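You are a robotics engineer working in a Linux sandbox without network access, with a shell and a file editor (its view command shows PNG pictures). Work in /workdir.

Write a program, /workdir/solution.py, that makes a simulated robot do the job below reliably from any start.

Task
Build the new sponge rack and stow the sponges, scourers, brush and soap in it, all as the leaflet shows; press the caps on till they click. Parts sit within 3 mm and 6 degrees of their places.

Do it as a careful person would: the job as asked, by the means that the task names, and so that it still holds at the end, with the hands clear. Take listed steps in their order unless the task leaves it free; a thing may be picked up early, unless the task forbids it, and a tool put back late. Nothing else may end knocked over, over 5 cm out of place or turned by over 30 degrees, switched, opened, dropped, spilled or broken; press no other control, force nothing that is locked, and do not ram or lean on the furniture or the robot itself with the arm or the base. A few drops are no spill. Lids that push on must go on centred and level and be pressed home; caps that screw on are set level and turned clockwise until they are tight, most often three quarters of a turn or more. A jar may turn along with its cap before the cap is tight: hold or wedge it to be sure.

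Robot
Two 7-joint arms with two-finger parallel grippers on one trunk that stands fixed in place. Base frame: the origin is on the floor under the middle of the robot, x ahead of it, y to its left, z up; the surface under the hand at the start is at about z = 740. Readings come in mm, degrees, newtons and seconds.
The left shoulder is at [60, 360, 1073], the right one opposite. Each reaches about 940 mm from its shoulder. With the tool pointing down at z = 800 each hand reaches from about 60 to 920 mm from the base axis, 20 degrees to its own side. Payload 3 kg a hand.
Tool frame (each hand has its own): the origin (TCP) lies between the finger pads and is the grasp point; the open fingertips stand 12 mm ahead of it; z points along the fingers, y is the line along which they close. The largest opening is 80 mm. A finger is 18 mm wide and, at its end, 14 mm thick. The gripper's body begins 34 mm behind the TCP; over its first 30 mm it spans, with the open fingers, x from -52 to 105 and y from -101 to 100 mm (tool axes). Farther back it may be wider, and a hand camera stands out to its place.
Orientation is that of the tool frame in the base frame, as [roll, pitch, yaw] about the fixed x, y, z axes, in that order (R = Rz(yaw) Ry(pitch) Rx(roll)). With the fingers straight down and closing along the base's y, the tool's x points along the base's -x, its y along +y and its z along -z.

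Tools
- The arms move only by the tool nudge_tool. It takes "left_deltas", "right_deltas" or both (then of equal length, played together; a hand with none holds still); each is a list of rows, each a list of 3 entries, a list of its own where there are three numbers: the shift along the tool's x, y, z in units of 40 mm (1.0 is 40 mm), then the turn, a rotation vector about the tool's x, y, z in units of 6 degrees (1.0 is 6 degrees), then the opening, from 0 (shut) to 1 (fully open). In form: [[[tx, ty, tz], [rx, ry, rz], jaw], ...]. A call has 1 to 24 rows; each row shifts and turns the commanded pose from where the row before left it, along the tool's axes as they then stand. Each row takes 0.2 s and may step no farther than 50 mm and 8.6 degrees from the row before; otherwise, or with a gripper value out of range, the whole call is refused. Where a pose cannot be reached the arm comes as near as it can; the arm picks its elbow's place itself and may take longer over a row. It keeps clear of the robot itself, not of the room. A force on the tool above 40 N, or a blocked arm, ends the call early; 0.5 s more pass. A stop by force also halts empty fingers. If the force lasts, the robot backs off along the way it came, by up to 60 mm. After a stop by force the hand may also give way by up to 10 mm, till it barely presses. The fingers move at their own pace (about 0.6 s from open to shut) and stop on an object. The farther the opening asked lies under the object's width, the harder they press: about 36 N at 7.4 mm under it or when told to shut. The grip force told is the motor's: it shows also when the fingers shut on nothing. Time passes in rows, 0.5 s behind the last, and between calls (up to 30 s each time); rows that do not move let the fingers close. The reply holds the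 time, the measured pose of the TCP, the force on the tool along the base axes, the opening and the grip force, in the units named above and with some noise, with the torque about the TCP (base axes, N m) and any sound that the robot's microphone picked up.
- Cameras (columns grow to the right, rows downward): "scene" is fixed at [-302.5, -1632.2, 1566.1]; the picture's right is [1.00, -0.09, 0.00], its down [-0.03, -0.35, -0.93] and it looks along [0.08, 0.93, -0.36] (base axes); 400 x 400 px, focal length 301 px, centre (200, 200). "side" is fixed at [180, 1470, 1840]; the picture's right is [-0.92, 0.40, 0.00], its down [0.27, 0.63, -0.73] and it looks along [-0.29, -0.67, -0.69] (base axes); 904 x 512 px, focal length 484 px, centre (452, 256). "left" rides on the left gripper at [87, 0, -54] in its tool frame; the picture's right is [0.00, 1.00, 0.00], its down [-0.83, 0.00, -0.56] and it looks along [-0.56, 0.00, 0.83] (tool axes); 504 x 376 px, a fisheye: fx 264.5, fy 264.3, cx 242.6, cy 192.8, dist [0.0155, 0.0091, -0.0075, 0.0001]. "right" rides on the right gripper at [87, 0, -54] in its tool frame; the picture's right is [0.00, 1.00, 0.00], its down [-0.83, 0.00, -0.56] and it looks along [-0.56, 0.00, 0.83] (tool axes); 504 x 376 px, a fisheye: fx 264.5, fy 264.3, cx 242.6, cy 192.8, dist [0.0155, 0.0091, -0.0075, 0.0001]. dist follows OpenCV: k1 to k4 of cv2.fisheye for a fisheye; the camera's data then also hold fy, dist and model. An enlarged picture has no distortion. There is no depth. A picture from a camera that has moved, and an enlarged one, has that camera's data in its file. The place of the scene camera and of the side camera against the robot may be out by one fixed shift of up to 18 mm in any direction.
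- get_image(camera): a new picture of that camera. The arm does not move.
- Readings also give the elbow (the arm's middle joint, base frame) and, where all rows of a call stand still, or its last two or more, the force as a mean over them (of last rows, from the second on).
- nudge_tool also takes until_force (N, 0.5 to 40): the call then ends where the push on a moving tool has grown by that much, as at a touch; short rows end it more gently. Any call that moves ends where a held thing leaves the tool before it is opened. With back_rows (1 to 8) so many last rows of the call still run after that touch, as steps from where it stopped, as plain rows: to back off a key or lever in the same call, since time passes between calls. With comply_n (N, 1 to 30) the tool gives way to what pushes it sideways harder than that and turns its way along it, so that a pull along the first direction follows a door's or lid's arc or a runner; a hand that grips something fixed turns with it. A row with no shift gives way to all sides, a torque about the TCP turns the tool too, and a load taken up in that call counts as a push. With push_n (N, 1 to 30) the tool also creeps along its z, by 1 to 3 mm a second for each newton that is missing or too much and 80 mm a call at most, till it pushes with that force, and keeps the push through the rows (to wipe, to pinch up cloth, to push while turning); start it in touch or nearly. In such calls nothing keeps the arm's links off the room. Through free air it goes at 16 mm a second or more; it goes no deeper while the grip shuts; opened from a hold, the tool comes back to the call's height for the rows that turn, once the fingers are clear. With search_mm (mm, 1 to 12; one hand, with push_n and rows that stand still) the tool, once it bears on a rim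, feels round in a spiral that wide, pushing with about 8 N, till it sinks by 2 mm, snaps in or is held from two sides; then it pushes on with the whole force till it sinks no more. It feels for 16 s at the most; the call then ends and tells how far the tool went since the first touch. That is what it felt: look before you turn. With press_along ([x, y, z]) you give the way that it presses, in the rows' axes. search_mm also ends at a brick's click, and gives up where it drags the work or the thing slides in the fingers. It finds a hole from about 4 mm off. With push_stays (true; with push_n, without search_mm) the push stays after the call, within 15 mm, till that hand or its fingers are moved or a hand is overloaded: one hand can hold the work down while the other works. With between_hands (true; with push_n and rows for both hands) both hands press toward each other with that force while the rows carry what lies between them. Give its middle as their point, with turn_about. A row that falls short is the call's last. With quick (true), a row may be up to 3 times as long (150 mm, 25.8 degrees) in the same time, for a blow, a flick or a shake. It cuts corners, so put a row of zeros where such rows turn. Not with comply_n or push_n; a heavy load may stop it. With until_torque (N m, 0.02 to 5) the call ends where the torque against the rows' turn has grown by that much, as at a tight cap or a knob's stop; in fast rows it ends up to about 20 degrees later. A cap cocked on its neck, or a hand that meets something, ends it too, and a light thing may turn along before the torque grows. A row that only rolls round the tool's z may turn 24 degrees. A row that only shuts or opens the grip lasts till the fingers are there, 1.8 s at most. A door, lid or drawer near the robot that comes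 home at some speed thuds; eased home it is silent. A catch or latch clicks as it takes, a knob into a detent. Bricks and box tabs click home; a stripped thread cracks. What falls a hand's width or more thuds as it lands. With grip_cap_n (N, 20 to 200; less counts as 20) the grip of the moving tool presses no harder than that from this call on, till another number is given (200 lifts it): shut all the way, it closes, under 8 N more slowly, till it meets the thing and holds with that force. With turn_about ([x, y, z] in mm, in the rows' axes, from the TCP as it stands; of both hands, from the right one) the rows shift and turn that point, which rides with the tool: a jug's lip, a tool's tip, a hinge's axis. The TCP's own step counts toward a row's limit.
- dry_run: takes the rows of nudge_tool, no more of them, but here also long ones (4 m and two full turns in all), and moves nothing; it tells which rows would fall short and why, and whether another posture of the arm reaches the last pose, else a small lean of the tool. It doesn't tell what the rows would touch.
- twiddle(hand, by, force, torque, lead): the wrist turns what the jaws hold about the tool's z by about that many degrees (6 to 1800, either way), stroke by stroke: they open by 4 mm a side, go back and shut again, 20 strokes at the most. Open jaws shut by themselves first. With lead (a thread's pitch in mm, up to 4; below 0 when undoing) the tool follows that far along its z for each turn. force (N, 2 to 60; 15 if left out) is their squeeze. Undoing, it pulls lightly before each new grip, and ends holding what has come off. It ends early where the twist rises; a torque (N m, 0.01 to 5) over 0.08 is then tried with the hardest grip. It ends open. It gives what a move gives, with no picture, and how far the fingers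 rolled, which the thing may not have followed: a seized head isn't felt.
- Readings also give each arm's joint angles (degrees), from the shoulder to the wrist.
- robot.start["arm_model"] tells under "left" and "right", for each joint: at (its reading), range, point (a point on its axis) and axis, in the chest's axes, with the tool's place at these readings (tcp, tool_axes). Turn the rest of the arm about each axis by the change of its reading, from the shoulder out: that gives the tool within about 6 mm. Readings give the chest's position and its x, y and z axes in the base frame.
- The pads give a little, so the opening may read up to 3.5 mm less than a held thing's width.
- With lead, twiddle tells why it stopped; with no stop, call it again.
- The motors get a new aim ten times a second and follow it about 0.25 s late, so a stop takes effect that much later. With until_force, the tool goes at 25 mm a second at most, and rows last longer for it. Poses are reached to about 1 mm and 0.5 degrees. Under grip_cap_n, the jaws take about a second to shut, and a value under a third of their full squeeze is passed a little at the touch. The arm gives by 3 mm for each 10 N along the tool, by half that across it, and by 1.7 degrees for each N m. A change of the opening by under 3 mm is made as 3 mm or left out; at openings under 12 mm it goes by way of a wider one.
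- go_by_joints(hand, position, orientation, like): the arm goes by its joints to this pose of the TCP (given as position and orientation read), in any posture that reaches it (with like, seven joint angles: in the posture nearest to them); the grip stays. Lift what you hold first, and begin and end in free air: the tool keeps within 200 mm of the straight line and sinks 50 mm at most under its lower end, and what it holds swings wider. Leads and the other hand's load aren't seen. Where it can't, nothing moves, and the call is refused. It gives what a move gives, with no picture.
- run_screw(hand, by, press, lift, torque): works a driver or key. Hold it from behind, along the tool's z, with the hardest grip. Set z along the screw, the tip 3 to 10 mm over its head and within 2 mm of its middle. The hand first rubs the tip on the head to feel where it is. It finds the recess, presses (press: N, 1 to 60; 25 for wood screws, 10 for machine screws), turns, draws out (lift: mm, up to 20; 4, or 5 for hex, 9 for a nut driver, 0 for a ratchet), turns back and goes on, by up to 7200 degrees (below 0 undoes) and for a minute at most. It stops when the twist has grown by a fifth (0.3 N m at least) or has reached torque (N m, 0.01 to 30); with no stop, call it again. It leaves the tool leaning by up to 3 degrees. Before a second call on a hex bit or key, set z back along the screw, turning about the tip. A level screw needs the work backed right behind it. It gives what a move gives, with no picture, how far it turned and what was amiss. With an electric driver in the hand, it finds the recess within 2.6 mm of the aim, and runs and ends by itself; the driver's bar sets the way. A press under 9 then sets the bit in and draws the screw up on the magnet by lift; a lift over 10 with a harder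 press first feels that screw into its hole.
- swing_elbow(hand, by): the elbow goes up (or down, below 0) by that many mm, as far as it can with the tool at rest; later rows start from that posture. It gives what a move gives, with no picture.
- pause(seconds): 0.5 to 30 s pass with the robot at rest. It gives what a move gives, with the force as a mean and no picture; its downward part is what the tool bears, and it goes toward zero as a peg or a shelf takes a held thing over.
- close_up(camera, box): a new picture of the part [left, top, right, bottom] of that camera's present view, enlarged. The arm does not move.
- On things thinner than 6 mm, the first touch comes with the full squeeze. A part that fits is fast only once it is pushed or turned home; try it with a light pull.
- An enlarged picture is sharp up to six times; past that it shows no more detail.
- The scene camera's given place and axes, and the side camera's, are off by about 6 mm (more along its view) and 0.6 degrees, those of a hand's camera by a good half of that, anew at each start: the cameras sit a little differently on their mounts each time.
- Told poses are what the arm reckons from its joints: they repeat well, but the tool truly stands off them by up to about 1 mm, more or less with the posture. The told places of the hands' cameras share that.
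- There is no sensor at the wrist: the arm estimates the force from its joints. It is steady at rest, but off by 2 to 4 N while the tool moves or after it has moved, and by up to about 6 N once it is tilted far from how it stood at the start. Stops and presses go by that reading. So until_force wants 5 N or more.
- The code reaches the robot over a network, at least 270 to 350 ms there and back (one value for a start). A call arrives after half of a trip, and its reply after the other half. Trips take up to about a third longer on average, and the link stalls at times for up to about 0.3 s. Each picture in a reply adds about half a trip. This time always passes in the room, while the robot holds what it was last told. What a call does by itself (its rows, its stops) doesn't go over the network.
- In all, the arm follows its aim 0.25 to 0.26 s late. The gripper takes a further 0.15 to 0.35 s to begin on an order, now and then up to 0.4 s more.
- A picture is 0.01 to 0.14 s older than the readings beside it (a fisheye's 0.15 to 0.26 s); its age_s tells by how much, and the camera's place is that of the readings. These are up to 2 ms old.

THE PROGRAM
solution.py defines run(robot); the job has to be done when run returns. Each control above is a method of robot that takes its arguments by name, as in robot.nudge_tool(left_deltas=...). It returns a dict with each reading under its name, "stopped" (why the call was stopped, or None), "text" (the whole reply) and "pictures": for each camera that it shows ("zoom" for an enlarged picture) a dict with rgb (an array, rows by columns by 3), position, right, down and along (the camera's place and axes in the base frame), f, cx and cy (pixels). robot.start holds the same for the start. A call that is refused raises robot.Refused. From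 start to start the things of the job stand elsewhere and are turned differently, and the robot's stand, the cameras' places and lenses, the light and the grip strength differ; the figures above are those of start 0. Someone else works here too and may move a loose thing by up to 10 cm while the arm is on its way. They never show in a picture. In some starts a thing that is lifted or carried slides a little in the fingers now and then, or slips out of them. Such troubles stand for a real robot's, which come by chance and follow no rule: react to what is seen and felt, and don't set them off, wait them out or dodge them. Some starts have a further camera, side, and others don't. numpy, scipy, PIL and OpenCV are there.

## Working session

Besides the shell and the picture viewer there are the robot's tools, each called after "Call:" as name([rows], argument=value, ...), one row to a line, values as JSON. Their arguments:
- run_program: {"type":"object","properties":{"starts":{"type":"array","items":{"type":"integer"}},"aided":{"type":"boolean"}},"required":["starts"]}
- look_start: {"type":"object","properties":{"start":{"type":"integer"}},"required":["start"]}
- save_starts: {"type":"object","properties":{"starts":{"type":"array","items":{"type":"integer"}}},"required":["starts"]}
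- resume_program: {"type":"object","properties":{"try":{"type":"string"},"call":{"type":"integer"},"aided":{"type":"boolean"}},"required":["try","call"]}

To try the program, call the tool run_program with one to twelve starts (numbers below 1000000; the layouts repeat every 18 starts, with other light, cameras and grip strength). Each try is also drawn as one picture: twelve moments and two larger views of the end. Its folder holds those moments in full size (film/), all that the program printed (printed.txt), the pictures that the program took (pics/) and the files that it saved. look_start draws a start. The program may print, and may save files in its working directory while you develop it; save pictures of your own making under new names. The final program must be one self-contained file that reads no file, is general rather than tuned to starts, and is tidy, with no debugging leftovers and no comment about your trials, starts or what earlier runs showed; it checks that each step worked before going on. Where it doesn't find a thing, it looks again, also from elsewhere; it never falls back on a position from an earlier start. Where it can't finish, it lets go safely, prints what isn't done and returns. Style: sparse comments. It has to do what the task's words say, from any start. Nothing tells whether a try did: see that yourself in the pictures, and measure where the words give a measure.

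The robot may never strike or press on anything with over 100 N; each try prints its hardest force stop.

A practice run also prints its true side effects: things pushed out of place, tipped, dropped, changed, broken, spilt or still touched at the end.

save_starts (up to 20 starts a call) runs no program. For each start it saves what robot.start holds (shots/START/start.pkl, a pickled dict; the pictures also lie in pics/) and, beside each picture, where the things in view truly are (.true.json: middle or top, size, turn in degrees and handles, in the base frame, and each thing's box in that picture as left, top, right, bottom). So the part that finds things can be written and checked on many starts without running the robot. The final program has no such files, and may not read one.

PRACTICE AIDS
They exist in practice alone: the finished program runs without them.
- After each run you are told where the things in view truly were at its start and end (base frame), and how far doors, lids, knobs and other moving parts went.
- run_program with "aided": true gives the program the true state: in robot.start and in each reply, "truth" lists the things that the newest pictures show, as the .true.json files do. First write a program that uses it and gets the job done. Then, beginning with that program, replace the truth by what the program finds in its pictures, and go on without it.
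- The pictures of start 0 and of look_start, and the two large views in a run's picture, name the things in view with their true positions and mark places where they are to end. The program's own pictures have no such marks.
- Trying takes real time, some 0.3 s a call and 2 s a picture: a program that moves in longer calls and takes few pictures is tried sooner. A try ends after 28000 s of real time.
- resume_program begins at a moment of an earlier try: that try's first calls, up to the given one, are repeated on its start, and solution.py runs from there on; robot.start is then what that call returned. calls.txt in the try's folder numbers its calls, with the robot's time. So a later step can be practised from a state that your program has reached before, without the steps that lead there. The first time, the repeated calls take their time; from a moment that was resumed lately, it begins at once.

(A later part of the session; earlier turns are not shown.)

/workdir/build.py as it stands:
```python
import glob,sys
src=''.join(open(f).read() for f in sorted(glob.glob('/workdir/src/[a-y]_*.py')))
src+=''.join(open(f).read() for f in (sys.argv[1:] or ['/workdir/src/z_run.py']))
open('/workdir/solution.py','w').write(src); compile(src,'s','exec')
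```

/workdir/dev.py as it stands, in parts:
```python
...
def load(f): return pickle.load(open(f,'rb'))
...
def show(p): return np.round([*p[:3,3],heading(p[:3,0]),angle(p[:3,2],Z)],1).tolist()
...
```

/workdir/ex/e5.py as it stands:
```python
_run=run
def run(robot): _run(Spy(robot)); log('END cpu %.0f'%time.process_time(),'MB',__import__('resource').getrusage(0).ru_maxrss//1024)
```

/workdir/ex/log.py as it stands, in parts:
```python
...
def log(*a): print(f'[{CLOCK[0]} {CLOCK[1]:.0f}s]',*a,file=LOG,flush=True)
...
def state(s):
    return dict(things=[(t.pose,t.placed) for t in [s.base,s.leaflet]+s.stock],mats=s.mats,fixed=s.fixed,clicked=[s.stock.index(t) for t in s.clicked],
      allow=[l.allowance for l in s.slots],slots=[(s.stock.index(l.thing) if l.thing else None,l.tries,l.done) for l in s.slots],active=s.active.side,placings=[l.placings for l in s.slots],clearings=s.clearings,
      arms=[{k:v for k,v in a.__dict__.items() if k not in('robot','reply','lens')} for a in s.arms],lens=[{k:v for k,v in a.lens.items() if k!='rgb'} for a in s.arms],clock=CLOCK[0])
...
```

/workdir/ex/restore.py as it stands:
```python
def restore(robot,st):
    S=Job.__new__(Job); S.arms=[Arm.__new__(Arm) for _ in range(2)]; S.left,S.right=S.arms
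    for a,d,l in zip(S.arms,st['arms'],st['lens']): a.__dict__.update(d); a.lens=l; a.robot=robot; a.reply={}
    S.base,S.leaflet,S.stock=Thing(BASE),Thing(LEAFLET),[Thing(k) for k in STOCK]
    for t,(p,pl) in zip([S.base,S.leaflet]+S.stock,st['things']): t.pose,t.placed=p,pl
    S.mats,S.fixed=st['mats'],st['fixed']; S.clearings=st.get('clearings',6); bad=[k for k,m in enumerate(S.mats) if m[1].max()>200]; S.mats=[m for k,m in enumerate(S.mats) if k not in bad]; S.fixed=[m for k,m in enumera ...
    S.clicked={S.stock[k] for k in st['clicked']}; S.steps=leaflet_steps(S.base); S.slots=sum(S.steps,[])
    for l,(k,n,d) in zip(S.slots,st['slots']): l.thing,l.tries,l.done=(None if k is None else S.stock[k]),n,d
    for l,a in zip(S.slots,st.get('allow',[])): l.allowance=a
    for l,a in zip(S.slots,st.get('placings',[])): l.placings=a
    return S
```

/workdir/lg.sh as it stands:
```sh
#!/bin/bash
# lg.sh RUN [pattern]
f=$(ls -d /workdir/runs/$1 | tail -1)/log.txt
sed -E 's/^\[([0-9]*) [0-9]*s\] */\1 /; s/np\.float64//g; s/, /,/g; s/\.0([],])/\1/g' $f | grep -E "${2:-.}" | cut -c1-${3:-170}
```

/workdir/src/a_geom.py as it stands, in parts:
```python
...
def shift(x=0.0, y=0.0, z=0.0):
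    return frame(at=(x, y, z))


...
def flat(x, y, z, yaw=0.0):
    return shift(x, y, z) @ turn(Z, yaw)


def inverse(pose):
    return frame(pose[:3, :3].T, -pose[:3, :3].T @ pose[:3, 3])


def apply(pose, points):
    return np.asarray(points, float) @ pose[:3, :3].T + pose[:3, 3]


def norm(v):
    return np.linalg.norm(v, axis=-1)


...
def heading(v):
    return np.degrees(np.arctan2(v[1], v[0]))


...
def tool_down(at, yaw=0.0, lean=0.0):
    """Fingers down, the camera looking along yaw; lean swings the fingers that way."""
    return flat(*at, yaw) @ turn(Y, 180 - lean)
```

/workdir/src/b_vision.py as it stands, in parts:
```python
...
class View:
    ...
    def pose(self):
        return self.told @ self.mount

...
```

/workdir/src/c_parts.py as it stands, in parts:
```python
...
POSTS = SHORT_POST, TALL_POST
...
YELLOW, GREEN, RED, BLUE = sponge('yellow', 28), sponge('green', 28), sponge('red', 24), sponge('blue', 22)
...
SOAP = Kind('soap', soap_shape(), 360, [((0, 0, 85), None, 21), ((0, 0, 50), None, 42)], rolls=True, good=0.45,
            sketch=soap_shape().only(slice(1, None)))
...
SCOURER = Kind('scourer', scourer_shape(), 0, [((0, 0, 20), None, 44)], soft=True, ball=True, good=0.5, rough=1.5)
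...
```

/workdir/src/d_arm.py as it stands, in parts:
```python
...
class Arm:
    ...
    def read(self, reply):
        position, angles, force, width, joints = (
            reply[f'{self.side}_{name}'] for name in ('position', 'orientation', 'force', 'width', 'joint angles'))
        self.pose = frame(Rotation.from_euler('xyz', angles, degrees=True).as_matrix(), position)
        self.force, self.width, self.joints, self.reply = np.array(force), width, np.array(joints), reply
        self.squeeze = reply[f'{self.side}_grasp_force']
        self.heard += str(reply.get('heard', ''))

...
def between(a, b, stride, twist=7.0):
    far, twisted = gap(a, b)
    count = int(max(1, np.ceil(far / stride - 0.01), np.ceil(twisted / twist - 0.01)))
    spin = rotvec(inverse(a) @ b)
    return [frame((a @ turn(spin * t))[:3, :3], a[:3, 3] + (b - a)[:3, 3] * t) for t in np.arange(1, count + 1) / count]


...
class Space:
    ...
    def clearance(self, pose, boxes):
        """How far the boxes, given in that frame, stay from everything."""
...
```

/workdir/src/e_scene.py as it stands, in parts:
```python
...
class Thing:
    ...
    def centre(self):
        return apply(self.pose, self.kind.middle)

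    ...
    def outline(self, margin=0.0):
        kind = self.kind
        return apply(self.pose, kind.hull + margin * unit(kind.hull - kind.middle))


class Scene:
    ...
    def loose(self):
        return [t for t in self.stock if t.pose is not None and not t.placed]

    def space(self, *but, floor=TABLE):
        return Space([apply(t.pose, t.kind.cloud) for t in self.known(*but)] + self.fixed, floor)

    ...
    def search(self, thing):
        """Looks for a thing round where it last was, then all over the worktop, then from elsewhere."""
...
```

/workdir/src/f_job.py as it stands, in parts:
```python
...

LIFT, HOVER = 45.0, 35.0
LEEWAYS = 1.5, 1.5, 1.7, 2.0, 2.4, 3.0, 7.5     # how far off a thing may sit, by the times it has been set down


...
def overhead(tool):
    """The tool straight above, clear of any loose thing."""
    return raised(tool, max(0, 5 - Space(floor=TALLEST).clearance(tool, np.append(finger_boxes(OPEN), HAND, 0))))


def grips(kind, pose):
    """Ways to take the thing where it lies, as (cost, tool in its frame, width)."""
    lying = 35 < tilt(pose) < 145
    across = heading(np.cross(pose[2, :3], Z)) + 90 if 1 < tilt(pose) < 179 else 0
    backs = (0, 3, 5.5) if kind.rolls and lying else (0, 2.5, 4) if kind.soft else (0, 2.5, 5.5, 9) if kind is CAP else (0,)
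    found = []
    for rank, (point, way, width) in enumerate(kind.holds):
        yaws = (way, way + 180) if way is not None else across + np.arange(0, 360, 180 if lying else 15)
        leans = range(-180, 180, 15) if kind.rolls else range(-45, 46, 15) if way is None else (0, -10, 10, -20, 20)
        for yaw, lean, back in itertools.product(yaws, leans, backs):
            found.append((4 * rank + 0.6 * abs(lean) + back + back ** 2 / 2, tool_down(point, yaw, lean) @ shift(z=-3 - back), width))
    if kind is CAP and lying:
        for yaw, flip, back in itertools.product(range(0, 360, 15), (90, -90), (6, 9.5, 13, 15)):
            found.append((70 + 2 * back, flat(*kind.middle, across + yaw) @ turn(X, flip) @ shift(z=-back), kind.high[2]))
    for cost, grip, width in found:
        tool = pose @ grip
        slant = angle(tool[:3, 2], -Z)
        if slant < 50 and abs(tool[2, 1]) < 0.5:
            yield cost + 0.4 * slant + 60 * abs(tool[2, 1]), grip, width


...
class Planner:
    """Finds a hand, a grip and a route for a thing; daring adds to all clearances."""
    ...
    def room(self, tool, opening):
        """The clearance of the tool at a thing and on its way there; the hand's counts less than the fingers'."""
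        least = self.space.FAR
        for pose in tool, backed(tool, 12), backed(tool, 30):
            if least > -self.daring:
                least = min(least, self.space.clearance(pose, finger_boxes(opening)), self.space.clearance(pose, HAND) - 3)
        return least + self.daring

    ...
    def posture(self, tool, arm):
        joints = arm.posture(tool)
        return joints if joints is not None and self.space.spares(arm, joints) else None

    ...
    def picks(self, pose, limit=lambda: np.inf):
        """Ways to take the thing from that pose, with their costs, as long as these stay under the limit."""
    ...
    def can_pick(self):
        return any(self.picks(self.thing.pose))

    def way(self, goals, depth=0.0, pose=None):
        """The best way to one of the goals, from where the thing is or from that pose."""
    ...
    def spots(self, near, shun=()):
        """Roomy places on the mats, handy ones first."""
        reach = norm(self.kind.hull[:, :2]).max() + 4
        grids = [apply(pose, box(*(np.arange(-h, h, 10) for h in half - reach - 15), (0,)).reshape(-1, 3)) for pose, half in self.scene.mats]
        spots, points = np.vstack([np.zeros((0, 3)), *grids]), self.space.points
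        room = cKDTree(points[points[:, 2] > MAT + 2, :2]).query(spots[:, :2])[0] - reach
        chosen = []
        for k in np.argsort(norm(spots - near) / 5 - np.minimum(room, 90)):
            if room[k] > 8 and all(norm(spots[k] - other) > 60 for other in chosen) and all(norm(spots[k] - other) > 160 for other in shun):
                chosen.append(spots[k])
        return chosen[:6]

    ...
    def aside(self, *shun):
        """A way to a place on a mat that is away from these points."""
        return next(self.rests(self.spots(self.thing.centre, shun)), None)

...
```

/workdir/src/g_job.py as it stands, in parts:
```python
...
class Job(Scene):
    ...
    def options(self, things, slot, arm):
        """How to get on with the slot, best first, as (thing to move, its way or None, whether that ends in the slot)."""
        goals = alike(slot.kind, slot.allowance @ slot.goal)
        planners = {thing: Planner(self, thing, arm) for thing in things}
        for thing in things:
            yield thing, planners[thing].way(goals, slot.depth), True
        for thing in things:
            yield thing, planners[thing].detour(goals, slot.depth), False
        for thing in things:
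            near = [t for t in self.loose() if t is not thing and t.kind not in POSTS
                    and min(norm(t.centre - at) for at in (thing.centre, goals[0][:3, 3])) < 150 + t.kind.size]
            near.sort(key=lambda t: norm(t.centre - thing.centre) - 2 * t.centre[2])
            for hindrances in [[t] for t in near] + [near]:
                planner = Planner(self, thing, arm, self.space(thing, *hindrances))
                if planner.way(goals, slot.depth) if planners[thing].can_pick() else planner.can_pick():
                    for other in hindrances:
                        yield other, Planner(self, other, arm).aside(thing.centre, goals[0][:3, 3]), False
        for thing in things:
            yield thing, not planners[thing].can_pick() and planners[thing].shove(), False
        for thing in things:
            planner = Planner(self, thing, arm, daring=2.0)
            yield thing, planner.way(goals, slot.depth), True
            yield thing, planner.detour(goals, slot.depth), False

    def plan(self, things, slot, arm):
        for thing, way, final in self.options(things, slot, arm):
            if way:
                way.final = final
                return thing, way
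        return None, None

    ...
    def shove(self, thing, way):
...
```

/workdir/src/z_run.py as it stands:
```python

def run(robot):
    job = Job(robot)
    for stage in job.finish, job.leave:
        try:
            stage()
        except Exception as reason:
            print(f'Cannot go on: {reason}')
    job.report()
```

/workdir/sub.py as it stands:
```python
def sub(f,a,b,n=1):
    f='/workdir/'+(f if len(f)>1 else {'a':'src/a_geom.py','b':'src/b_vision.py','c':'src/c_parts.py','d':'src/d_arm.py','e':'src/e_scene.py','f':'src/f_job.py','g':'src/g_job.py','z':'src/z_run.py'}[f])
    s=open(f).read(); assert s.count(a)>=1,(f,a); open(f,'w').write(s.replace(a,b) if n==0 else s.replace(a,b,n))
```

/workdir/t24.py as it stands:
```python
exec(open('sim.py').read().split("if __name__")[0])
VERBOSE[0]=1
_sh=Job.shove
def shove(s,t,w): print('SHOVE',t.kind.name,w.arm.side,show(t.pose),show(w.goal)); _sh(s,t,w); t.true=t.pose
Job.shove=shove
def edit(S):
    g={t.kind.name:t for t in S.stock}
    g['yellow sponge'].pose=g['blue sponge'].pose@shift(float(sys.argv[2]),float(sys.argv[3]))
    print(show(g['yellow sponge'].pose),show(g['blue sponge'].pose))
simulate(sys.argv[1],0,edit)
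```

```bash
cd /workdir && cat > /tmp/e.py <<'EOF'
from sub import sub
sub('f','''            found.append((4 * rank + 0.6 * abs(lean) + back + back ** 2 / 2, tool_down(point, yaw, lean) @ shift(z=-3 - back), width))
''','''            cost = 4 * rank + 0.6 * abs(lean) + back + back ** 2 / 2 + 2 * kind.soft * max(0, abs(point[0]) - 20)
            found.append((cost, tool_down(point, yaw, lean) @ shift(z=-3 - back), width))
''')
sub('f','''            if room[k] > 8 and all(norm(spots[k] - other) > 60 for other in chosen) and all(norm(spots[k] - other) > 160 for other in shun):
''','''            apart = all(norm((spots[k] - other)[:2]) > NEAR + self.kind.size + 5 for other in shun)
            if room[k] > 8 and apart and all(norm(spots[k] - other) > 60 for other in chosen):
''')
sub('f','''LIFT, HOVER = 45.0, 35.0
''','''LIFT, HOVER = 45.0, 35.0
NEAR = 135.0    # a thing within this distance of a grip may be in the hand's way
''')
s=open('src/g_job.py').read()
a=s.index("        for thing in things:\n            near = ["); b=s.index("        for thing in things:\n            planner = Planner(self, thing, arm, daring")
s=s[:a]+'''        for thing in things:
            near = [t for t in self.loose() if t is not thing and t.kind not in POSTS
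                    and min(norm((t.centre - at)[:2]) for at in (thing.centre, goals[0][:3, 3])) < NEAR + t.kind.size]
            near.sort(key=lambda t: norm(t.centre - thing.centre) - 2 * t.centre[2])
            stuck = not planners[thing].can_pick()
            for hindrances in [[t] for t in near] + [near]:
                if hindrances is near and stuck:
                    yield thing, planners[thing].shove(), False
                planner = Planner(self, thing, arm, self.space(thing, *hindrances))
                if planner.can_pick() if stuck else planner.way(goals, slot.depth):
                    for other in hindrances:
                        yield other, Planner(self, other, arm).aside(thing.centre, goals[0][:3, 3]), False
'''+s[b:]
open('src/g_job.py','w').write(s)
EOF
python /tmp/e.py; (python t24.py 022_start17 17 -67 > /tmp/a.txt 2>&1 &) ; python t24.py 022_start22 2 62 2>&1 | grep -v -E 'post|basket'; sleep 10;  grep -E 'sponge|ok|FAIL|Err|again' /tmp/a.txt
```

```text
[606.8, -360.0, 749.2, 102.3, 12.1] [667.8, -348.6, 747.9, 102.3, 12.1]
   drip pan left  slant 0->0 open +20 room 6.5/5.3 part +6 grip [-44.0, 41.0, 20.0]
   green sponge right DETOUR slant 20->20 open +13 room 7.2/7.2 part +6 grip [31.0, -0.0, 29.0]
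   soap right DETOUR slant 0->0 open +20 room 25.0/25.0 part +6 grip [-0.0, -0.0, 88.0]
   red sponge right DETOUR slant 0->0 open +20 room 7.9/9.0 part +6 grip [-0.0, 0.0, 21.0]
no hand can bring the yellow sponge to its place; trying again
   red sponge right  slant 0->0 open +20 room 9.0/0.4 part +6 grip [-10.0, -0.0, 21.0]
no hand can bring the yellow sponge to its place; trying again
no hand can bring the yellow sponge to its place; trying again
no hand can bring the yellow sponge to its place; trying again
no hand can bring the yellow sponge to its place; trying again
no hand can bring the yellow sponge to its place; trying again
no hand can bring the yellow sponge to its place; trying again
   sponge basket left  slant 0->0 open +20 room 14.6/25.0 part +6 grip [0.0, 0.0, 26.0]
   yellow sponge left  slant 0->0 open +8 room 3.1/1.7 part +6 grip [38.0, -0.0, 25.0]
   red sponge right  slant 10->10 open +8 room 4.9/1.7 part +6 grip [11.0, 0.0, 25.0]
   green sponge right  slant 10->10 open +13 room 9.4/10.2 part +6 grip [21.0, 0.0, 25.0]
   blue sponge right  slant 0->0 open +20 room 7.3/4.6 part +6 grip [-0.0, 0.0, 19.0]
022_start17 ok {'look': 176, 'call': 431, 'unw': 13} 85s
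```

```bash
cd /workdir; pkill -f t24.py; (timeout 400 python t24.py 022_start24 2 -62 > /tmp/a.txt 2>&1 &) ; timeout 400 python t24.py 022_start14 1 -60 2>&1 | grep -v -E 'post|basket' | head -20; sleep 15; echo; grep -v -E 'post|basket' /tmp/a.txt | head -20
```

```text
[600.3, -102.6, 749.0, 86.3, 0.0] [540.4, -99.7, 749.0, 86.3, 0.0]
   drip pan left  slant 0->0 open +13 room 3.2/4.1 part +6 grip [-44.0, -41.0, 17.0]
   scourer right DETOUR slant 15->15 open +28 room 1.4/11.9 part +6 grip [1.0, -1.0, 25.0]
   soap right DETOUR slant 0->0 open +20 room 25.0/25.0 part +6 grip [-0.0, 0.0, 88.0]
SHOVE yellow sponge right [600.6, -102.3, 749.1, 86.0, 0.0] [603.4, -62.4, 749.1, 86.0, 0.0]
   yellow sponge left  slant 0->0 open +20 room 9.1/1.8 part +6 grip [20.0, -0.0, 25.0]
   red sponge right  slant 4->10 open +20 room 10.1/1.8 part +6 grip [1.0, 0.0, 23.0]
   green sponge left  slant 0->0 open +20 room 11.5/13.2 part +6 grip [-0.0, 0.0, 25.0]
   blue sponge left  slant 0->0 open +8 room 5.7/4.6 part +6 grip [0.0, -0.0, 19.0]
   cap right  slant 15->15 open +8 room 1.7/4.0 part +6 grip [-1.0, -1.0, 16.0]
   cap right  slant 1->90 open +8 room 3.8/4.2 part +6 grip [2.0, 6.0, 11.0]
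   scourer right  slant 0->0 open +20 room 10.5/3.0 part +6 grip [-0.0, -0.0, 23.0]
   scourer right  slant 0->0 open +20 room 11.3/2.8 part +6 grip [-0.0, -0.0, 23.0]
   brush right  slant 11->30 open +20 room 23.0/9.1 part +6 grip [1.0, -0.0, 51.0]
   soap right  slant 15->15 open +28 room 25.0/25.0 part +30 grip [1.0, 0.0, 88.0]
022_start14 ok {'look': 188, 'call': 448, 'unw': 8} 141s
```

```bash
cd /workdir && sleep 60; grep -v -E 'post|basket' /tmp/a.txt | head -20; pgrep -af t24
```

```text
7362 timeout 400 python t24.py 022_start24 2 -62
```

```bash
cd /workdir && sleep 150; grep -v -E 'post|basket' /tmp/a.txt | head -20; pgrep -af t24; cat > t25.py <<'EOF'
exec(open('dev.py').read()); exec(open('ex/restore.py').read())
import re
fs=sorted(glob.glob('runs/022_start24/state*.pkl'),key=lambda f:int(re.findall(r'state(\d+)',f)[0]))
for f in fs:
    S=restore(None,load(f))
    if S.slots[3].done: break
print(f)
g={t.kind.name:t for t in S.stock}
for t in S.loose(): print(t.kind.name,show(t.pose))
for dy in -62,62:
    y=g['yellow sponge']; y.pose=g['blue sponge'].pose@shift(2,dy); print(show(y.pose))
    t=time.time(); P=Planner(S,y,S.left); print('can',P.can_pick(),time.time()-t); w=P.shove(); print(w and (w.arm.side,show(w.goal)),time.time()-t)
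    th,w=S.plan([y],S.slots[4],S.left); print(th and th.kind.name,w and (w.width,show(w.goal)),time.time()-t)
EOF
timeout 400 python t25.py
```

```text
[551.1, -152.6, 748.9, 86.4, 0.0] [489.1, -150.7, 748.9, 86.4, 0.0]
   drip pan left  slant 0->0 open +13 room 2.7/6.0 part +6 grip [-22.0, 41.0, 17.0]
   soap right DETOUR slant 0->0 open +28 room 25.0/16.1 part +30 grip [-0.0, 0.0, 88.0]
   scourer right DETOUR slant 0->0 open +20 room 9.3/13.6 part +6 grip [-0.0, -0.0, 23.0]
   green sponge left DETOUR slant 10->10 open +20 room 6.6/10.4 part +6 grip [1.0, -0.0, 25.0]
no hand can bring the yellow sponge to its place; trying again
   red sponge right  slant 0->0 open +20 room 8.2/0.4 part +6 grip [0.0, 0.0, 21.0]
no hand can bring the yellow sponge to its place; trying again
no hand can bring the yellow sponge to its place; trying again
no hand can bring the yellow sponge to its place; trying again
no hand can bring the yellow sponge to its place; trying again
no hand can bring the yellow sponge to its place; trying again
no hand can bring the yellow sponge to its place; trying again
runs/022_start24/state444.pkl
brush basket [502.2, 543.3, 750.1, 152.5, 0.0]
yellow sponge [399.7, -149.1, 749.2, 92.9, 0.0]
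green sponge [484.0, -322.4, 748.9, 65.2, 0.0]
red sponge [399.1, -270.9, 749.2, 91.7, 0.0]
blue sponge [489.1, -150.7, 748.9, 86.4, 0.0]
brush [275.4, -305.6, 742.9, 0.7, 14.8]
soap [667.3, -168.3, 739.1, 50.7, 0.0]
cap [327.3, -116.0, 749.8, 1.1, 0.0]
cap [332.1, -203.4, 749.0, -2.3, 0.0]
scourer [583.9, -155.6, 748.6, 0.0, 0.0]
scourer [663.0, -258.6, 737.9, 0.0, 0.0]
tall post [407.9, 3.9, 748.6, -0.4, 0.0]
tall post [398.4, 214.3, 748.9, 2.0, 0.0]
[551.1, -152.6, 748.9, 86.4, 0.0]
can False 1.3616628646850586
None 1.3662123680114746
soap (21, [423.8, 340.6, 750.0, 0.0, 0.0]) 13.856085300445557
[427.4, -144.8, 748.9, 86.4, 0.0]
can False 1.077794075012207
('right', [429.9, -104.9, 748.9, 86.4, 0.0]) 1.50441575050354
yellow sponge (0, [429.9, -104.9, 748.9, 86.4, 0.0]) 9.070183277130127
```

```bash
cd /workdir && cat > t25.py <<'EOF'
exec(open('dev.py').read()); exec(open('ex/restore.py').read())
S=restore(None,load('runs/022_start24/state444.pkl'))
g={t.kind.name:t for t in S.stock}
for t in S.stock:
    if t.kind in (SCOURER,SOAP,GREEN): t.pose=None
y=g['yellow sponge']; y.pose=g['blue sponge'].pose@shift(2,-62); print(show(y.pose),[(show(p),h) for p,h in S.mats])
self=Planner(S,y,S.left); pose,hull=y.pose,y.outline()
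ground = cv2.convexHull(np.float32(np.vstack([*self.scene.fixed, self.scene.base.outline()])[:, :2]))
for distance,yaw in itertools.product((40,60,80),heading(pose[:3,0])+np.arange(0,360,90)):
    lane = flat(*self.thing.centre[:2], hull[:, 2].min(), yaw)
    low, high = (bound(apply(inverse(lane), hull), 0) for bound in (np.min, np.max))
    goal = shift(*distance * lane[:3, 0]) @ pose
    print(distance,round(yaw),self.space.clearance(lane, np.column_stack([low * [0, 1, 0] + 6 * Z, high + distance * X])[None]).round(1),cv2.pointPolygonTest(ground, goal[:2, 3].tolist(), False),any(self.picks(goal)),end=' ')
    for h in 17,25:
        grip = inverse(pose) @ lane @ tool_down((low[0] - 13, 0, h), 0)
        path = between(pose @ grip, goal @ grip, 10) + [pose @ grip, overhead(pose @ grip)]
        print(round(min(self.room(t,0) for t in path),1),[all(self.posture(t,a) is not None for t in path) for a in S.arms],end=' ')
    print()
print(self.shove())
EOF
timeout 400 python t25.py | cut -c1-250
```

```text
[551.1, -152.6, 748.9, 86.4, 0.0] [([356.8, 106.8, 750.0, 2.7, 0.0], array([ 74.61701202, 150.39555359])), ([440.1, 416.0, 750.0, 2.3, 0.0], array([159.43252563, 124.82019806])), ([453.0, -210.0, 750.0, 90.0, 0.0], array([130., 159.]))]
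40 86 4.9 1.0 True 3.9 [False, True] 11.9 [False, True] 
40 176 -9.9 1.0 False 3.9 [True, True] 11.6 [True, True] 
40 266 4.9 1.0 True 3.0 [True, False] 3.0 [True, False] 
40 356 4.9 1.0 True -4.4 [True, True] -6.0 [True, True] 
60 86 4.9 1.0 True 3.9 [False, True] 11.9 [False, True] 
60 176 -9.9 1.0 True 3.9 [True, True] 6.0 [True, True] 
60 266 4.9 1.0 True 3.0 [True, False] 3.0 [True, False] 
60 356 4.9 1.0 True -4.4 [True, True] -6.0 [True, True] 
80 86 -2.8 1.0 True 3.9 [False, True] 11.9 [False, True] 
80 176 -9.9 1.0 False -4.2 [True, True] -6.0 [True, True] 
80 266 4.9 1.0 True 3.0 [True, False] 3.0 [True, False] 
80 356 4.9 -1.0 True -4.4 [True, True] -6.0 [True, True] 
Way(arm=<__main__.Arm object at 0x7f2fa4ae0410>, grip=array([[ -1. ,  -0. ,   0. , -56.6],
       [ -0. ,   1. ,   0. ,  -0. ],
       [ -0. ,   0. ,  -1. ,  17. ],
       [  0. ,   0. ,   0. ,   1. ]]), width=0, opening=0, parting=80.0, goal=array([[   0.06270386,   -0.99803218,   -0.        ,  553.64680288],
       [   0.99803218,    0.06270386,   -0.        , -112.66917628],
       [   0.        ,   -0.        ,    1.        ,  748.86399142],
       [   0.        ,    0.        ,    0.        ,    1.        ]]), depth=0.0, final=False)
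```

```bash
cd /workdir && for r in runs/01[679]* runs/02[12]*; do [ -f $r/log.txt ] && ./lg.sh $(basename $r) . 150 | grep -B3 -A6 -E 'slipped out|stopped: .*left the tool' | grep -E 'left the tool|slipped|picked|cand|grip ' | sed "s/^/$(basename $r) /; s/ in row.*the held thing left the tool; the commanded pose//" ; done | cut -c1-170 | head -50; grep -c SLID runs/02[12]*/log.txt | tr '\n' ' '
```

```text
019_start12 421 left i  [400,-69.5,772.7] [0.6,-0.9,2] 40.7
019_start12 421 TROUBLE in pick the left arm was stopped: stopped is now the measured one
019_start12 427 plan red sponge left  slant 0->0 yaw -89->-90 grip [0,-0,24] open 73 goal [506.3,244.9,772.5,90.1,0] 0.8s
019_start12 439 plan red sponge left  slant 0->0 yaw -89->-90 grip [0,-0,24] open 73 goal [506.1,244.8,772.5,90.1,0] 0.9s
019_start16 812 grip soap [0.47] best 0.47 [0.3,-0.3,0.5] [-0.4,-0.4,0] f156
019_start16 813 right   [563.4,-159.7,957.3] [-0.7,0.5,0.8] 9.6
019_start16 813 TROUBLE in advance the right arm was stopped: stopped is now the measured 
019_start16 826 cand soap [] 0s
019_start16 826 cand soap [] 1s
019_start16 895 cand soap [] 3s
019_start16 895 cand soap [[512.6,209.2,771.5,-24.2,94.5]] 12s
019_start6 443 grip red sponge [0.86] best 0.86 [0,0.6,-1.8] [0.8,0,-0] f75
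019_start6 444 left i  [424.9,-203.3,836.2] [-0.5,0.1,-1.9] 41.0
019_start6 444 TROUBLE in advance the left arm was stopped: stopped is now the measured on
019_start6 450 plan red sponge left  slant 0->0 yaw -88->-89 grip [-10,-0,24] open 57 goal [524.8,52.5,772.5,91.1,0] 0.5s
021_start14 546 left i  [538.7,-109.2,770.6] [-0.1,1.3,-0.9] 41.0
021_start14 547 left i  [538.7,-109.2,770.6] [-0.2,1.4,-0.9] 41.0
021_start14 548 left i  [539.6,-109,793.6] [0.1,2.7,-3.2] 41.0
021_start14 548 TROUBLE in pick the left arm was stopped: stopped is now the measured one
021_start14 549 left i  [538.6,-109,812.3] [1.1,2.5,-2.3] 41.0
021_start14 549 TROUBLE in recover the left arm was stopped: stopped is now the measured on
021_start14 550 left i  [538.6,-109,812.2] [1,2.5,-2.2] 41.0
021_start14 550 TROUBLE in recover the left arm was stopped: stopped is now the measured on
021_start14 551 left i  [538.6,-109,812.2] [1,2.6,-2.2] 41.0
021_start14 551 TROUBLE in recover the left arm was stopped: stopped is now the measured on
021_start14 552 left i  [538.6,-109,812.2] [1,2.5,-2.2] 41.0
021_start14 552 TROUBLE in recover the left arm was stopped: stopped is now the measured on
021_start14 553 left i  [538.6,-109,812.2] [1.1,2.5,-2.1] 41.0
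021_start14 553 TROUBLE in recover the left arm was stopped: stopped is now the measured on
021_start14 554 left i  [538.6,-109,812.2] [1.1,2.5,-2.2] 41.0
021_start14 554 TROUBLE in recover the left arm was stopped: stopped is now the measured on
021_start14 555 left i  [538.6,-109,812.2] [1.1,2.5,-2.2] 41.0
021_start14 555 TROUBLE in recover the left arm was stopped: stopped is now the measured on
021_start14 556 left i  [538.6,-109,812.2] [1.1,2.5,-2.2] 41.0
021_start14 556 TROUBLE in recover the left arm was stopped: stopped is now the measured on
021_start14 557 left i  [538.6,-109,812.2] [1,2.6,-2.2] 41.0
021_start14 557 TROUBLE in recover the left arm was stopped: stopped is now the measured on
021_start14 558 left i  [538.6,-109,812.2] [1.1,2.6,-2.2] 41.0
021_start14 558 TROUBLE in recover the left arm was stopped: stopped is now the measured on
021_start14 559 left i  [538.6,-109,812.2] [1.1,2.6,-2.1] 41.0
021_start14 559 TROUBLE in recover the left arm was stopped: stopped is now the measured on
021_start14 560 left i  [538.6,-109,812.2] [1,2.5,-2.2] 41.0
021_start14 560 TROUBLE in recover the left arm was stopped: stopped is now the measured on
021_start14 561 left i  [538.6,-109,812.2] [1,2.6,-2.2] 41.0
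021_start14 561 TROUBLE in recover the left arm was stopped: stopped is now the measured on
021_start14 562 left i  [538.6,-109,812.2] [1,2.5,-2.2] 41.0
021_start14 562 TROUBLE in recover the left arm was stopped: stopped is now the measured on
021_start14 563 left i  [538.6,-109,812.2] [1,2.5,-2.1] 41.0
021_start14 563 TROUBLE in recover the left arm was stopped: stopped is now the measured on
021_start14 564 left i  [538.6,-109,812.2] [0.9,2.5,-2.2] 41.0
runs/021_start10/log.txt:2 runs/021_start13/log.txt:0 runs/021_start14/log.txt:2 runs/021_start7/log.txt:3 runs/021_start8/log.txt:1 runs/021_start9/log.txt:3 runs/022_start13/log.txt:2 runs/022_start14/log.txt:0 runs/022_start15/log.txt:1 runs/022_start17/log.txt:0 runs/022_start22/log.txt:2 runs/022_start23/log.txt:1 runs/022_start24/log.txt:2 runs/022_start8/log.txt:2 
```

```bash
cd /workdir && for r in runs/01[679]* runs/02[12]*; do [ -f $r/log.txt ] && python - $r <<'EOF'
import sys,re
r=sys.argv[1]; L=open(r+'/log.txt').read().split('\n'); last=''; w0=None; pk=0
for i,l in enumerate(L):
    if ' plan ' in l: last=re.sub(r'.*plan ','',l)[:34]
    m=re.search(r'^\[(\d+).*picked width ([\d.]+)',l)
    if m: pk=int(m[1]); w0=float(m[2])
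    if 'slipped out' in l and 'TROUBLE' in l or ('TROUBLE' in l and 'arm was stopped' in l and 'SEARCH' in ''.join(L[i:i+4])):
        n=int(l[1:].split()[0]); J=[x for x in open(r+'/joints.txt') if pk-1<=int(x.split()[0])<=n]
        print(r[5:],last,'picked',pk,w0,'lost',n,[re.search(r'\[(.*?)\]',x)[1]+' w'+x.split()[-2] for x in J[:1]+J[-2:]])
        print('     ->',[re.sub(r'.*(refine|cand) ',r'\1 ',x)[:60] for x in L[i:i+14] if 'refine' in x][:1])
EOF
done | cut -c1-230; ./lg.sh '022_start*' SLID >/dev/null; grep -h SLID runs/02[12]*/log.txt | sed -E 's/.*SLID //' | cut -c1-90
```

```text
019_start16 soap right  slant 0->0 yaw 20->-20 picked 811 21.2 lost 813 ['563.1, -159.5, 837.1 w21.2', '563.5, -159.6, 882.0 w21.2', '563.4, -159.7, 957.3 w9.6']
     -> ['refine soap [516.1, 207.1, 765.5, 150.1, 94.3] 0.26 [0.3, -0']
021_start9 scourer right  slant 0->0 yaw 60-> picked 716 34.4 lost 748 ['666.6, -204.5, 806.2 w34.4', '509.1, -125.6, 775.1 w34.4', '509.0, -125.6, 815.6 w31.5']
     -> ['refine scourer [508.1, -125.9, 746.3, 0.0, 0.0] 0.97 [-0.6, ']
021_start9 brush right  slant 0->0 yaw 44->45 picked 783 25.5 lost 785 ['327.6, -144.1, 801.0 w25.5', '327.0, -144.3, 841.5 w25.5', '428.4, 10.0, 863.8 w15.6']
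     -> ['refine brush [415.0, -13.2, 746.5, 1.7, 0.0] 0.78 [-0.0, 1.3']
022_start17 yellow sponge right  slant 0->0 ya picked 750 34.2 lost 750 ['529.2, 162.1, 798.9 w30.1', '529.2, 162.1, 798.9 w30.1', '528.7, 161.7, 843.2 w34.2']
     -> ['refine yellow sponge [529.2, 164.2, 774.6, 88.6, 0.0] 0.84 [']
drip pan [0.6] best 0.61 [-0.1, -4.0, 0.5] [0.3, 0.0, 0.1] f31
drip pan [0.47] best 0.54 [0.1, 0.8, -6.2] [0.1, -0.1, -0.1] f32
drip pan [0.67] best 0.67 [0.1, -0.5, -2.8] [-0.1, -0.0, 0.2] f33
drip pan [0.68] best 0.71 [0.2, -0.1, -3.5] [0.0, 0.1, -0.4] f40
drip pan [0.55] best 0.60 [-0.4, 0.3, -13.5] [0.4, 0.3, 0.2] f24
tall post [0.74] best 0.74 [-0.3, 0.8, -2.9] [0.6, 0.3, 0.0] f89
tall post [0.83] best 0.83 [-0.5, 0.8, -3.3] [-0.1, -0.1, -0.0] f97
sponge basket [0.4] best 0.43 [-1.2, -0.2, -2.7] [-0.6, -0.1, 0.3] f50
tall post [0.95] best 0.95 [0.3, 0.0, -3.4] [-0.0, -0.3, -0.0] f90
tall post [0.93] best 0.93 [0.3, -0.3, -2.8] [-0.2, -0.3, 0.0] f98
cap [0.62] best 0.62 [-0.2, -0.7, -2.8] [-0.2, 0.0, 0.0] f130
tall post [0.92] best 0.92 [0.7, -0.1, -2.6] [0.1, -0.6, 0.0] f154
cap [0.89] best 0.89 [0.1, 1.5, -1.9] [1.7, -0.1, 0.0] f209
drip pan [0.57] best 0.57 [0.3, 4.4, 1.7] [1.4, -0.0, -0.3] f85
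short post [0.62] best 0.62 [-2.6, -2.3, -0.3] [5.4, -5.3, 0.0] f72
short post [0.66] best 0.66 [2.6, 3.1, -3.6] [0.3, -0.1, -0.0] f73
tall post [0.7] best 0.70 [0.2, 0.1, -2.6] [0.2, -0.3, 0.0] f218
drip pan [0.45] best 0.45 [0.3, 3.9, -13.2] [1.0, -0.1, 0.2] f33
green sponge [0.92] best 0.92 [-0.1, -0.2, -4.7] [0.7, -0.3, 0.1] f155
drip pan [0.62] best 0.63 [0.2, -3.7, -0.3] [0.4, -0.0, -0.1] f57
red sponge [0.96] best 0.97 [0.0, 0.3, -4.4] [0.7, 0.0, -0.1] f167
```

```bash
cd /workdir && grep -E '^(74[2-9]|75[0-2]) ' runs/022_start17/joints.txt | sed -E 's/\] \[[^]]*\] \[[^]]*\]/]/' ; ./lg.sh 022_start17 . 150 | grep -E '^(69[0-9]|7[0-9][0-9]) ' | grep -v ' fit [^y]' | tail -42;  grep -E '^(74[2-9]) ' runs/021_start9/joints.txt | sed -E 's/\] \[[^]]*\] \[[^]]*\]/]/'
```

```text
742 nudge_tool right [529.9, 162.0, 843.2] [-1.6, 0.0, -1.0] 57.0 0.1
743 nudge_tool right [529.0, 161.4, 797.8] [0.7, 0.8, -0.1] 57.0 0.1
745 nudge_tool right [529.1, 161.7, 798.1] [0.5, 1.0, 0.3] 37.1 7.7
746 nudge_tool right [529.1, 161.8, 798.2] [0.5, 1.0, 0.1] 29.9 3.4
747 nudge_tool right [529.2, 161.8, 798.4] [0.6, 0.8, 0.1] 29.1 13.8
748 nudge_tool right [529.2, 162.0, 798.7] [0.4, 0.9, 0.1] 28.9 14.3
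749 nudge_tool right [529.2, 162.1, 798.9] [0.6, 0.8, -0.1] 30.1 17.9
750 nudge_tool right [528.7, 161.7, 843.2] [0.4, -0.1, -1.3] 34.2 0.1
751 nudge_tool right [528.7, 161.7, 843.1] [0.5, -0.4, -1.0] 79.7 0.0
752 nudge_tool right [619.5, -193.4, 957.7] [-0.5, -0.3, 0.7] 79.7 0.1
692 refine sponge basket [527.3,105.4,772.1,88.7,0] 0.61 [0.2,0.3,0.2] f232
696 refine yellow sponge [426.4,-125.7,750.2,92.6,0] 0.92 [0.8,0.4,-0.1] f233
696 plan yellow sponge right  slant 20->20 yaw -267->89 grip [22,0,29] open 57 59 goal [528.7,163.7,774.4,88.7,0] 1.0s
704 refine yellow sponge [424.6,-127.2,751.4,92.3,0] 0.98 [-1.8,-1.5,1.2] f234
704 refine yellow sponge [425.8,-126.2,750.1,92.5,0] 0.88 [1.2,1,-1.3] f235
707 fit yellow sponge 0.91 [-1.3,-0.4,0.1] [-0,-0,-0] f236
708 right in row 3 (right hand): the held thing left the tool; the commanded pose   [424,-103.8,779.1] [-0.7,-1,1] 36.0
709 right in row 3 (right hand): the held thing left the tool; the commanded pose   [424,-103.8,779.1] [-0.8,-0.9,1.3] 35.2
713 picked width 35.4 5.5
714 TRUE yellow dish sponge in tool [17.4,-0.5,22.2] est [16.5,0,20.7] -87.0 0
714 grip yellow sponge [0.89] best 0.89 [-0.3,-2.4,-1.1] [-0.8,0,-0.4] f237
716 TRUE yellow dish sponge in tool [17.2,0.5,22.3] est [16.5,0,20.7] -91.0 0
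716 grip yellow sponge [0.87] best 0.87 [-0.5,-2.3,-1.1] [-0.7,0.1,-0.5] f238
719 release [-0.8 -1.5  3.2] width 35.4 thing [528.4,164.2,775,88.7,0.1]
723 == advance yellow sponge 8
727 refine yellow sponge [529.4,162.1,773.2,88.8,0] 0.85 [1,-2.2,-1.8] f239
727 MISS yellow sponge [0.7,-1.6] 1.2 0.1
729 plan yellow sponge right  slant 0->0 yaw 89->89 grip [-0,0,25] open 57 59 goal [528.5,164.3,774.4,88.7,0] 0.7s
733 refine sponge basket [527,106,771.4,88.4,0] 0.48 [-0.3,0.6,-0.7] f242
737 refine yellow sponge [529.4,162.3,773.2,88.7,0] 0.91 [-0,0.2,-0] f243
737 plan yellow sponge right  slant 0->0 yaw 89->88 grip [-0,0,25] open 57 59 goal [528.6,164.6,774.1,88.4,0] 0.7s
741 refine yellow sponge [528.5,161.9,774,88.6,0] 1.00 [-0.9,-0.4,0.8] f244
741 refine yellow sponge [529.1,162.2,773.4,88.7,0] 0.93 [0.6,0.3,-0.6] f245
744 fit yellow sponge 0.74 [-0.8,-0.5,0.1] [-0,0,-0.1] f246
746 right in row 1 (right hand): the held thing left the tool; the commanded pose   [529.1,161.8,798.2] [0.5,1,0.1] 29.9
747 right in row 3 (right hand): the held thing left the tool; the commanded pose   [529.2,161.8,798.4] [0.6,0.8,0.1] 29.1
748 right in row 3 (right hand): the held thing left the tool; the commanded pose   [529.2,162,798.7] [0.4,0.9,0.1] 28.9
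749 right in row 3 (right hand): the held thing left the tool; the commanded pose   [529.2,162.1,798.9] [0.6,0.8,-0.1] 30.1
750 picked width 34.2 0.1
750 TROUBLE in advance the yellow sponge has slipped out
750 TROUBLE in finish the yellow sponge will not go into its place
751 SEARCH yellow sponge
765 cand yellow sponge [] 0s
765 cand yellow sponge [[527.9,162.5,774.9,88.2,4.4],[545.1,144.8,774.6,-1,1.3],[511.7,145.4,773.8,-1.4,1.5]] 0s
769 refine yellow sponge [529.2,164.2,774.6,88.6,0] 0.84 [0.3,1.6,-0.2] f247
769 rearrange left [-52,6,72,138,14,36,-82]
771 rearranged left [17,-8,5,124,1,64,-69]
772 END cpu 224 MB 371
742 nudge_tool right [509.3, -125.5, 817.5] [0.5, -0.9, 3.0] 64.0 0.1
743 nudge_tool right [509.2, -125.3, 771.6] [-1.4, 1.1, 2.7] 64.0 0.0
745 nudge_tool right [509.2, -125.4, 771.6] [-2.0, 0.8, 2.1] 34.4 15.2
746 nudge_tool right [509.1, -125.6, 775.2] [0.3, 0.1, 0.9] 34.4 14.9
747 nudge_tool right [509.1, -125.6, 775.1] [0.3, 0.2, 1.1] 34.4 14.4
748 nudge_tool right [509.0, -125.6, 815.6] [1.6, -0.1, 1.4] 31.5 0.0
749 nudge_tool right [509.0, -125.4, 815.7] [1.7, -0.1, 1.3] 80.0 0.2
```

```bash
cd /workdir && python build.py ex/log.py src/z_run.py ex/e5.py && wc -l solution.py && rm -rf runs/00* runs/01[0-5]*
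```

```text
2050 solution.py
```

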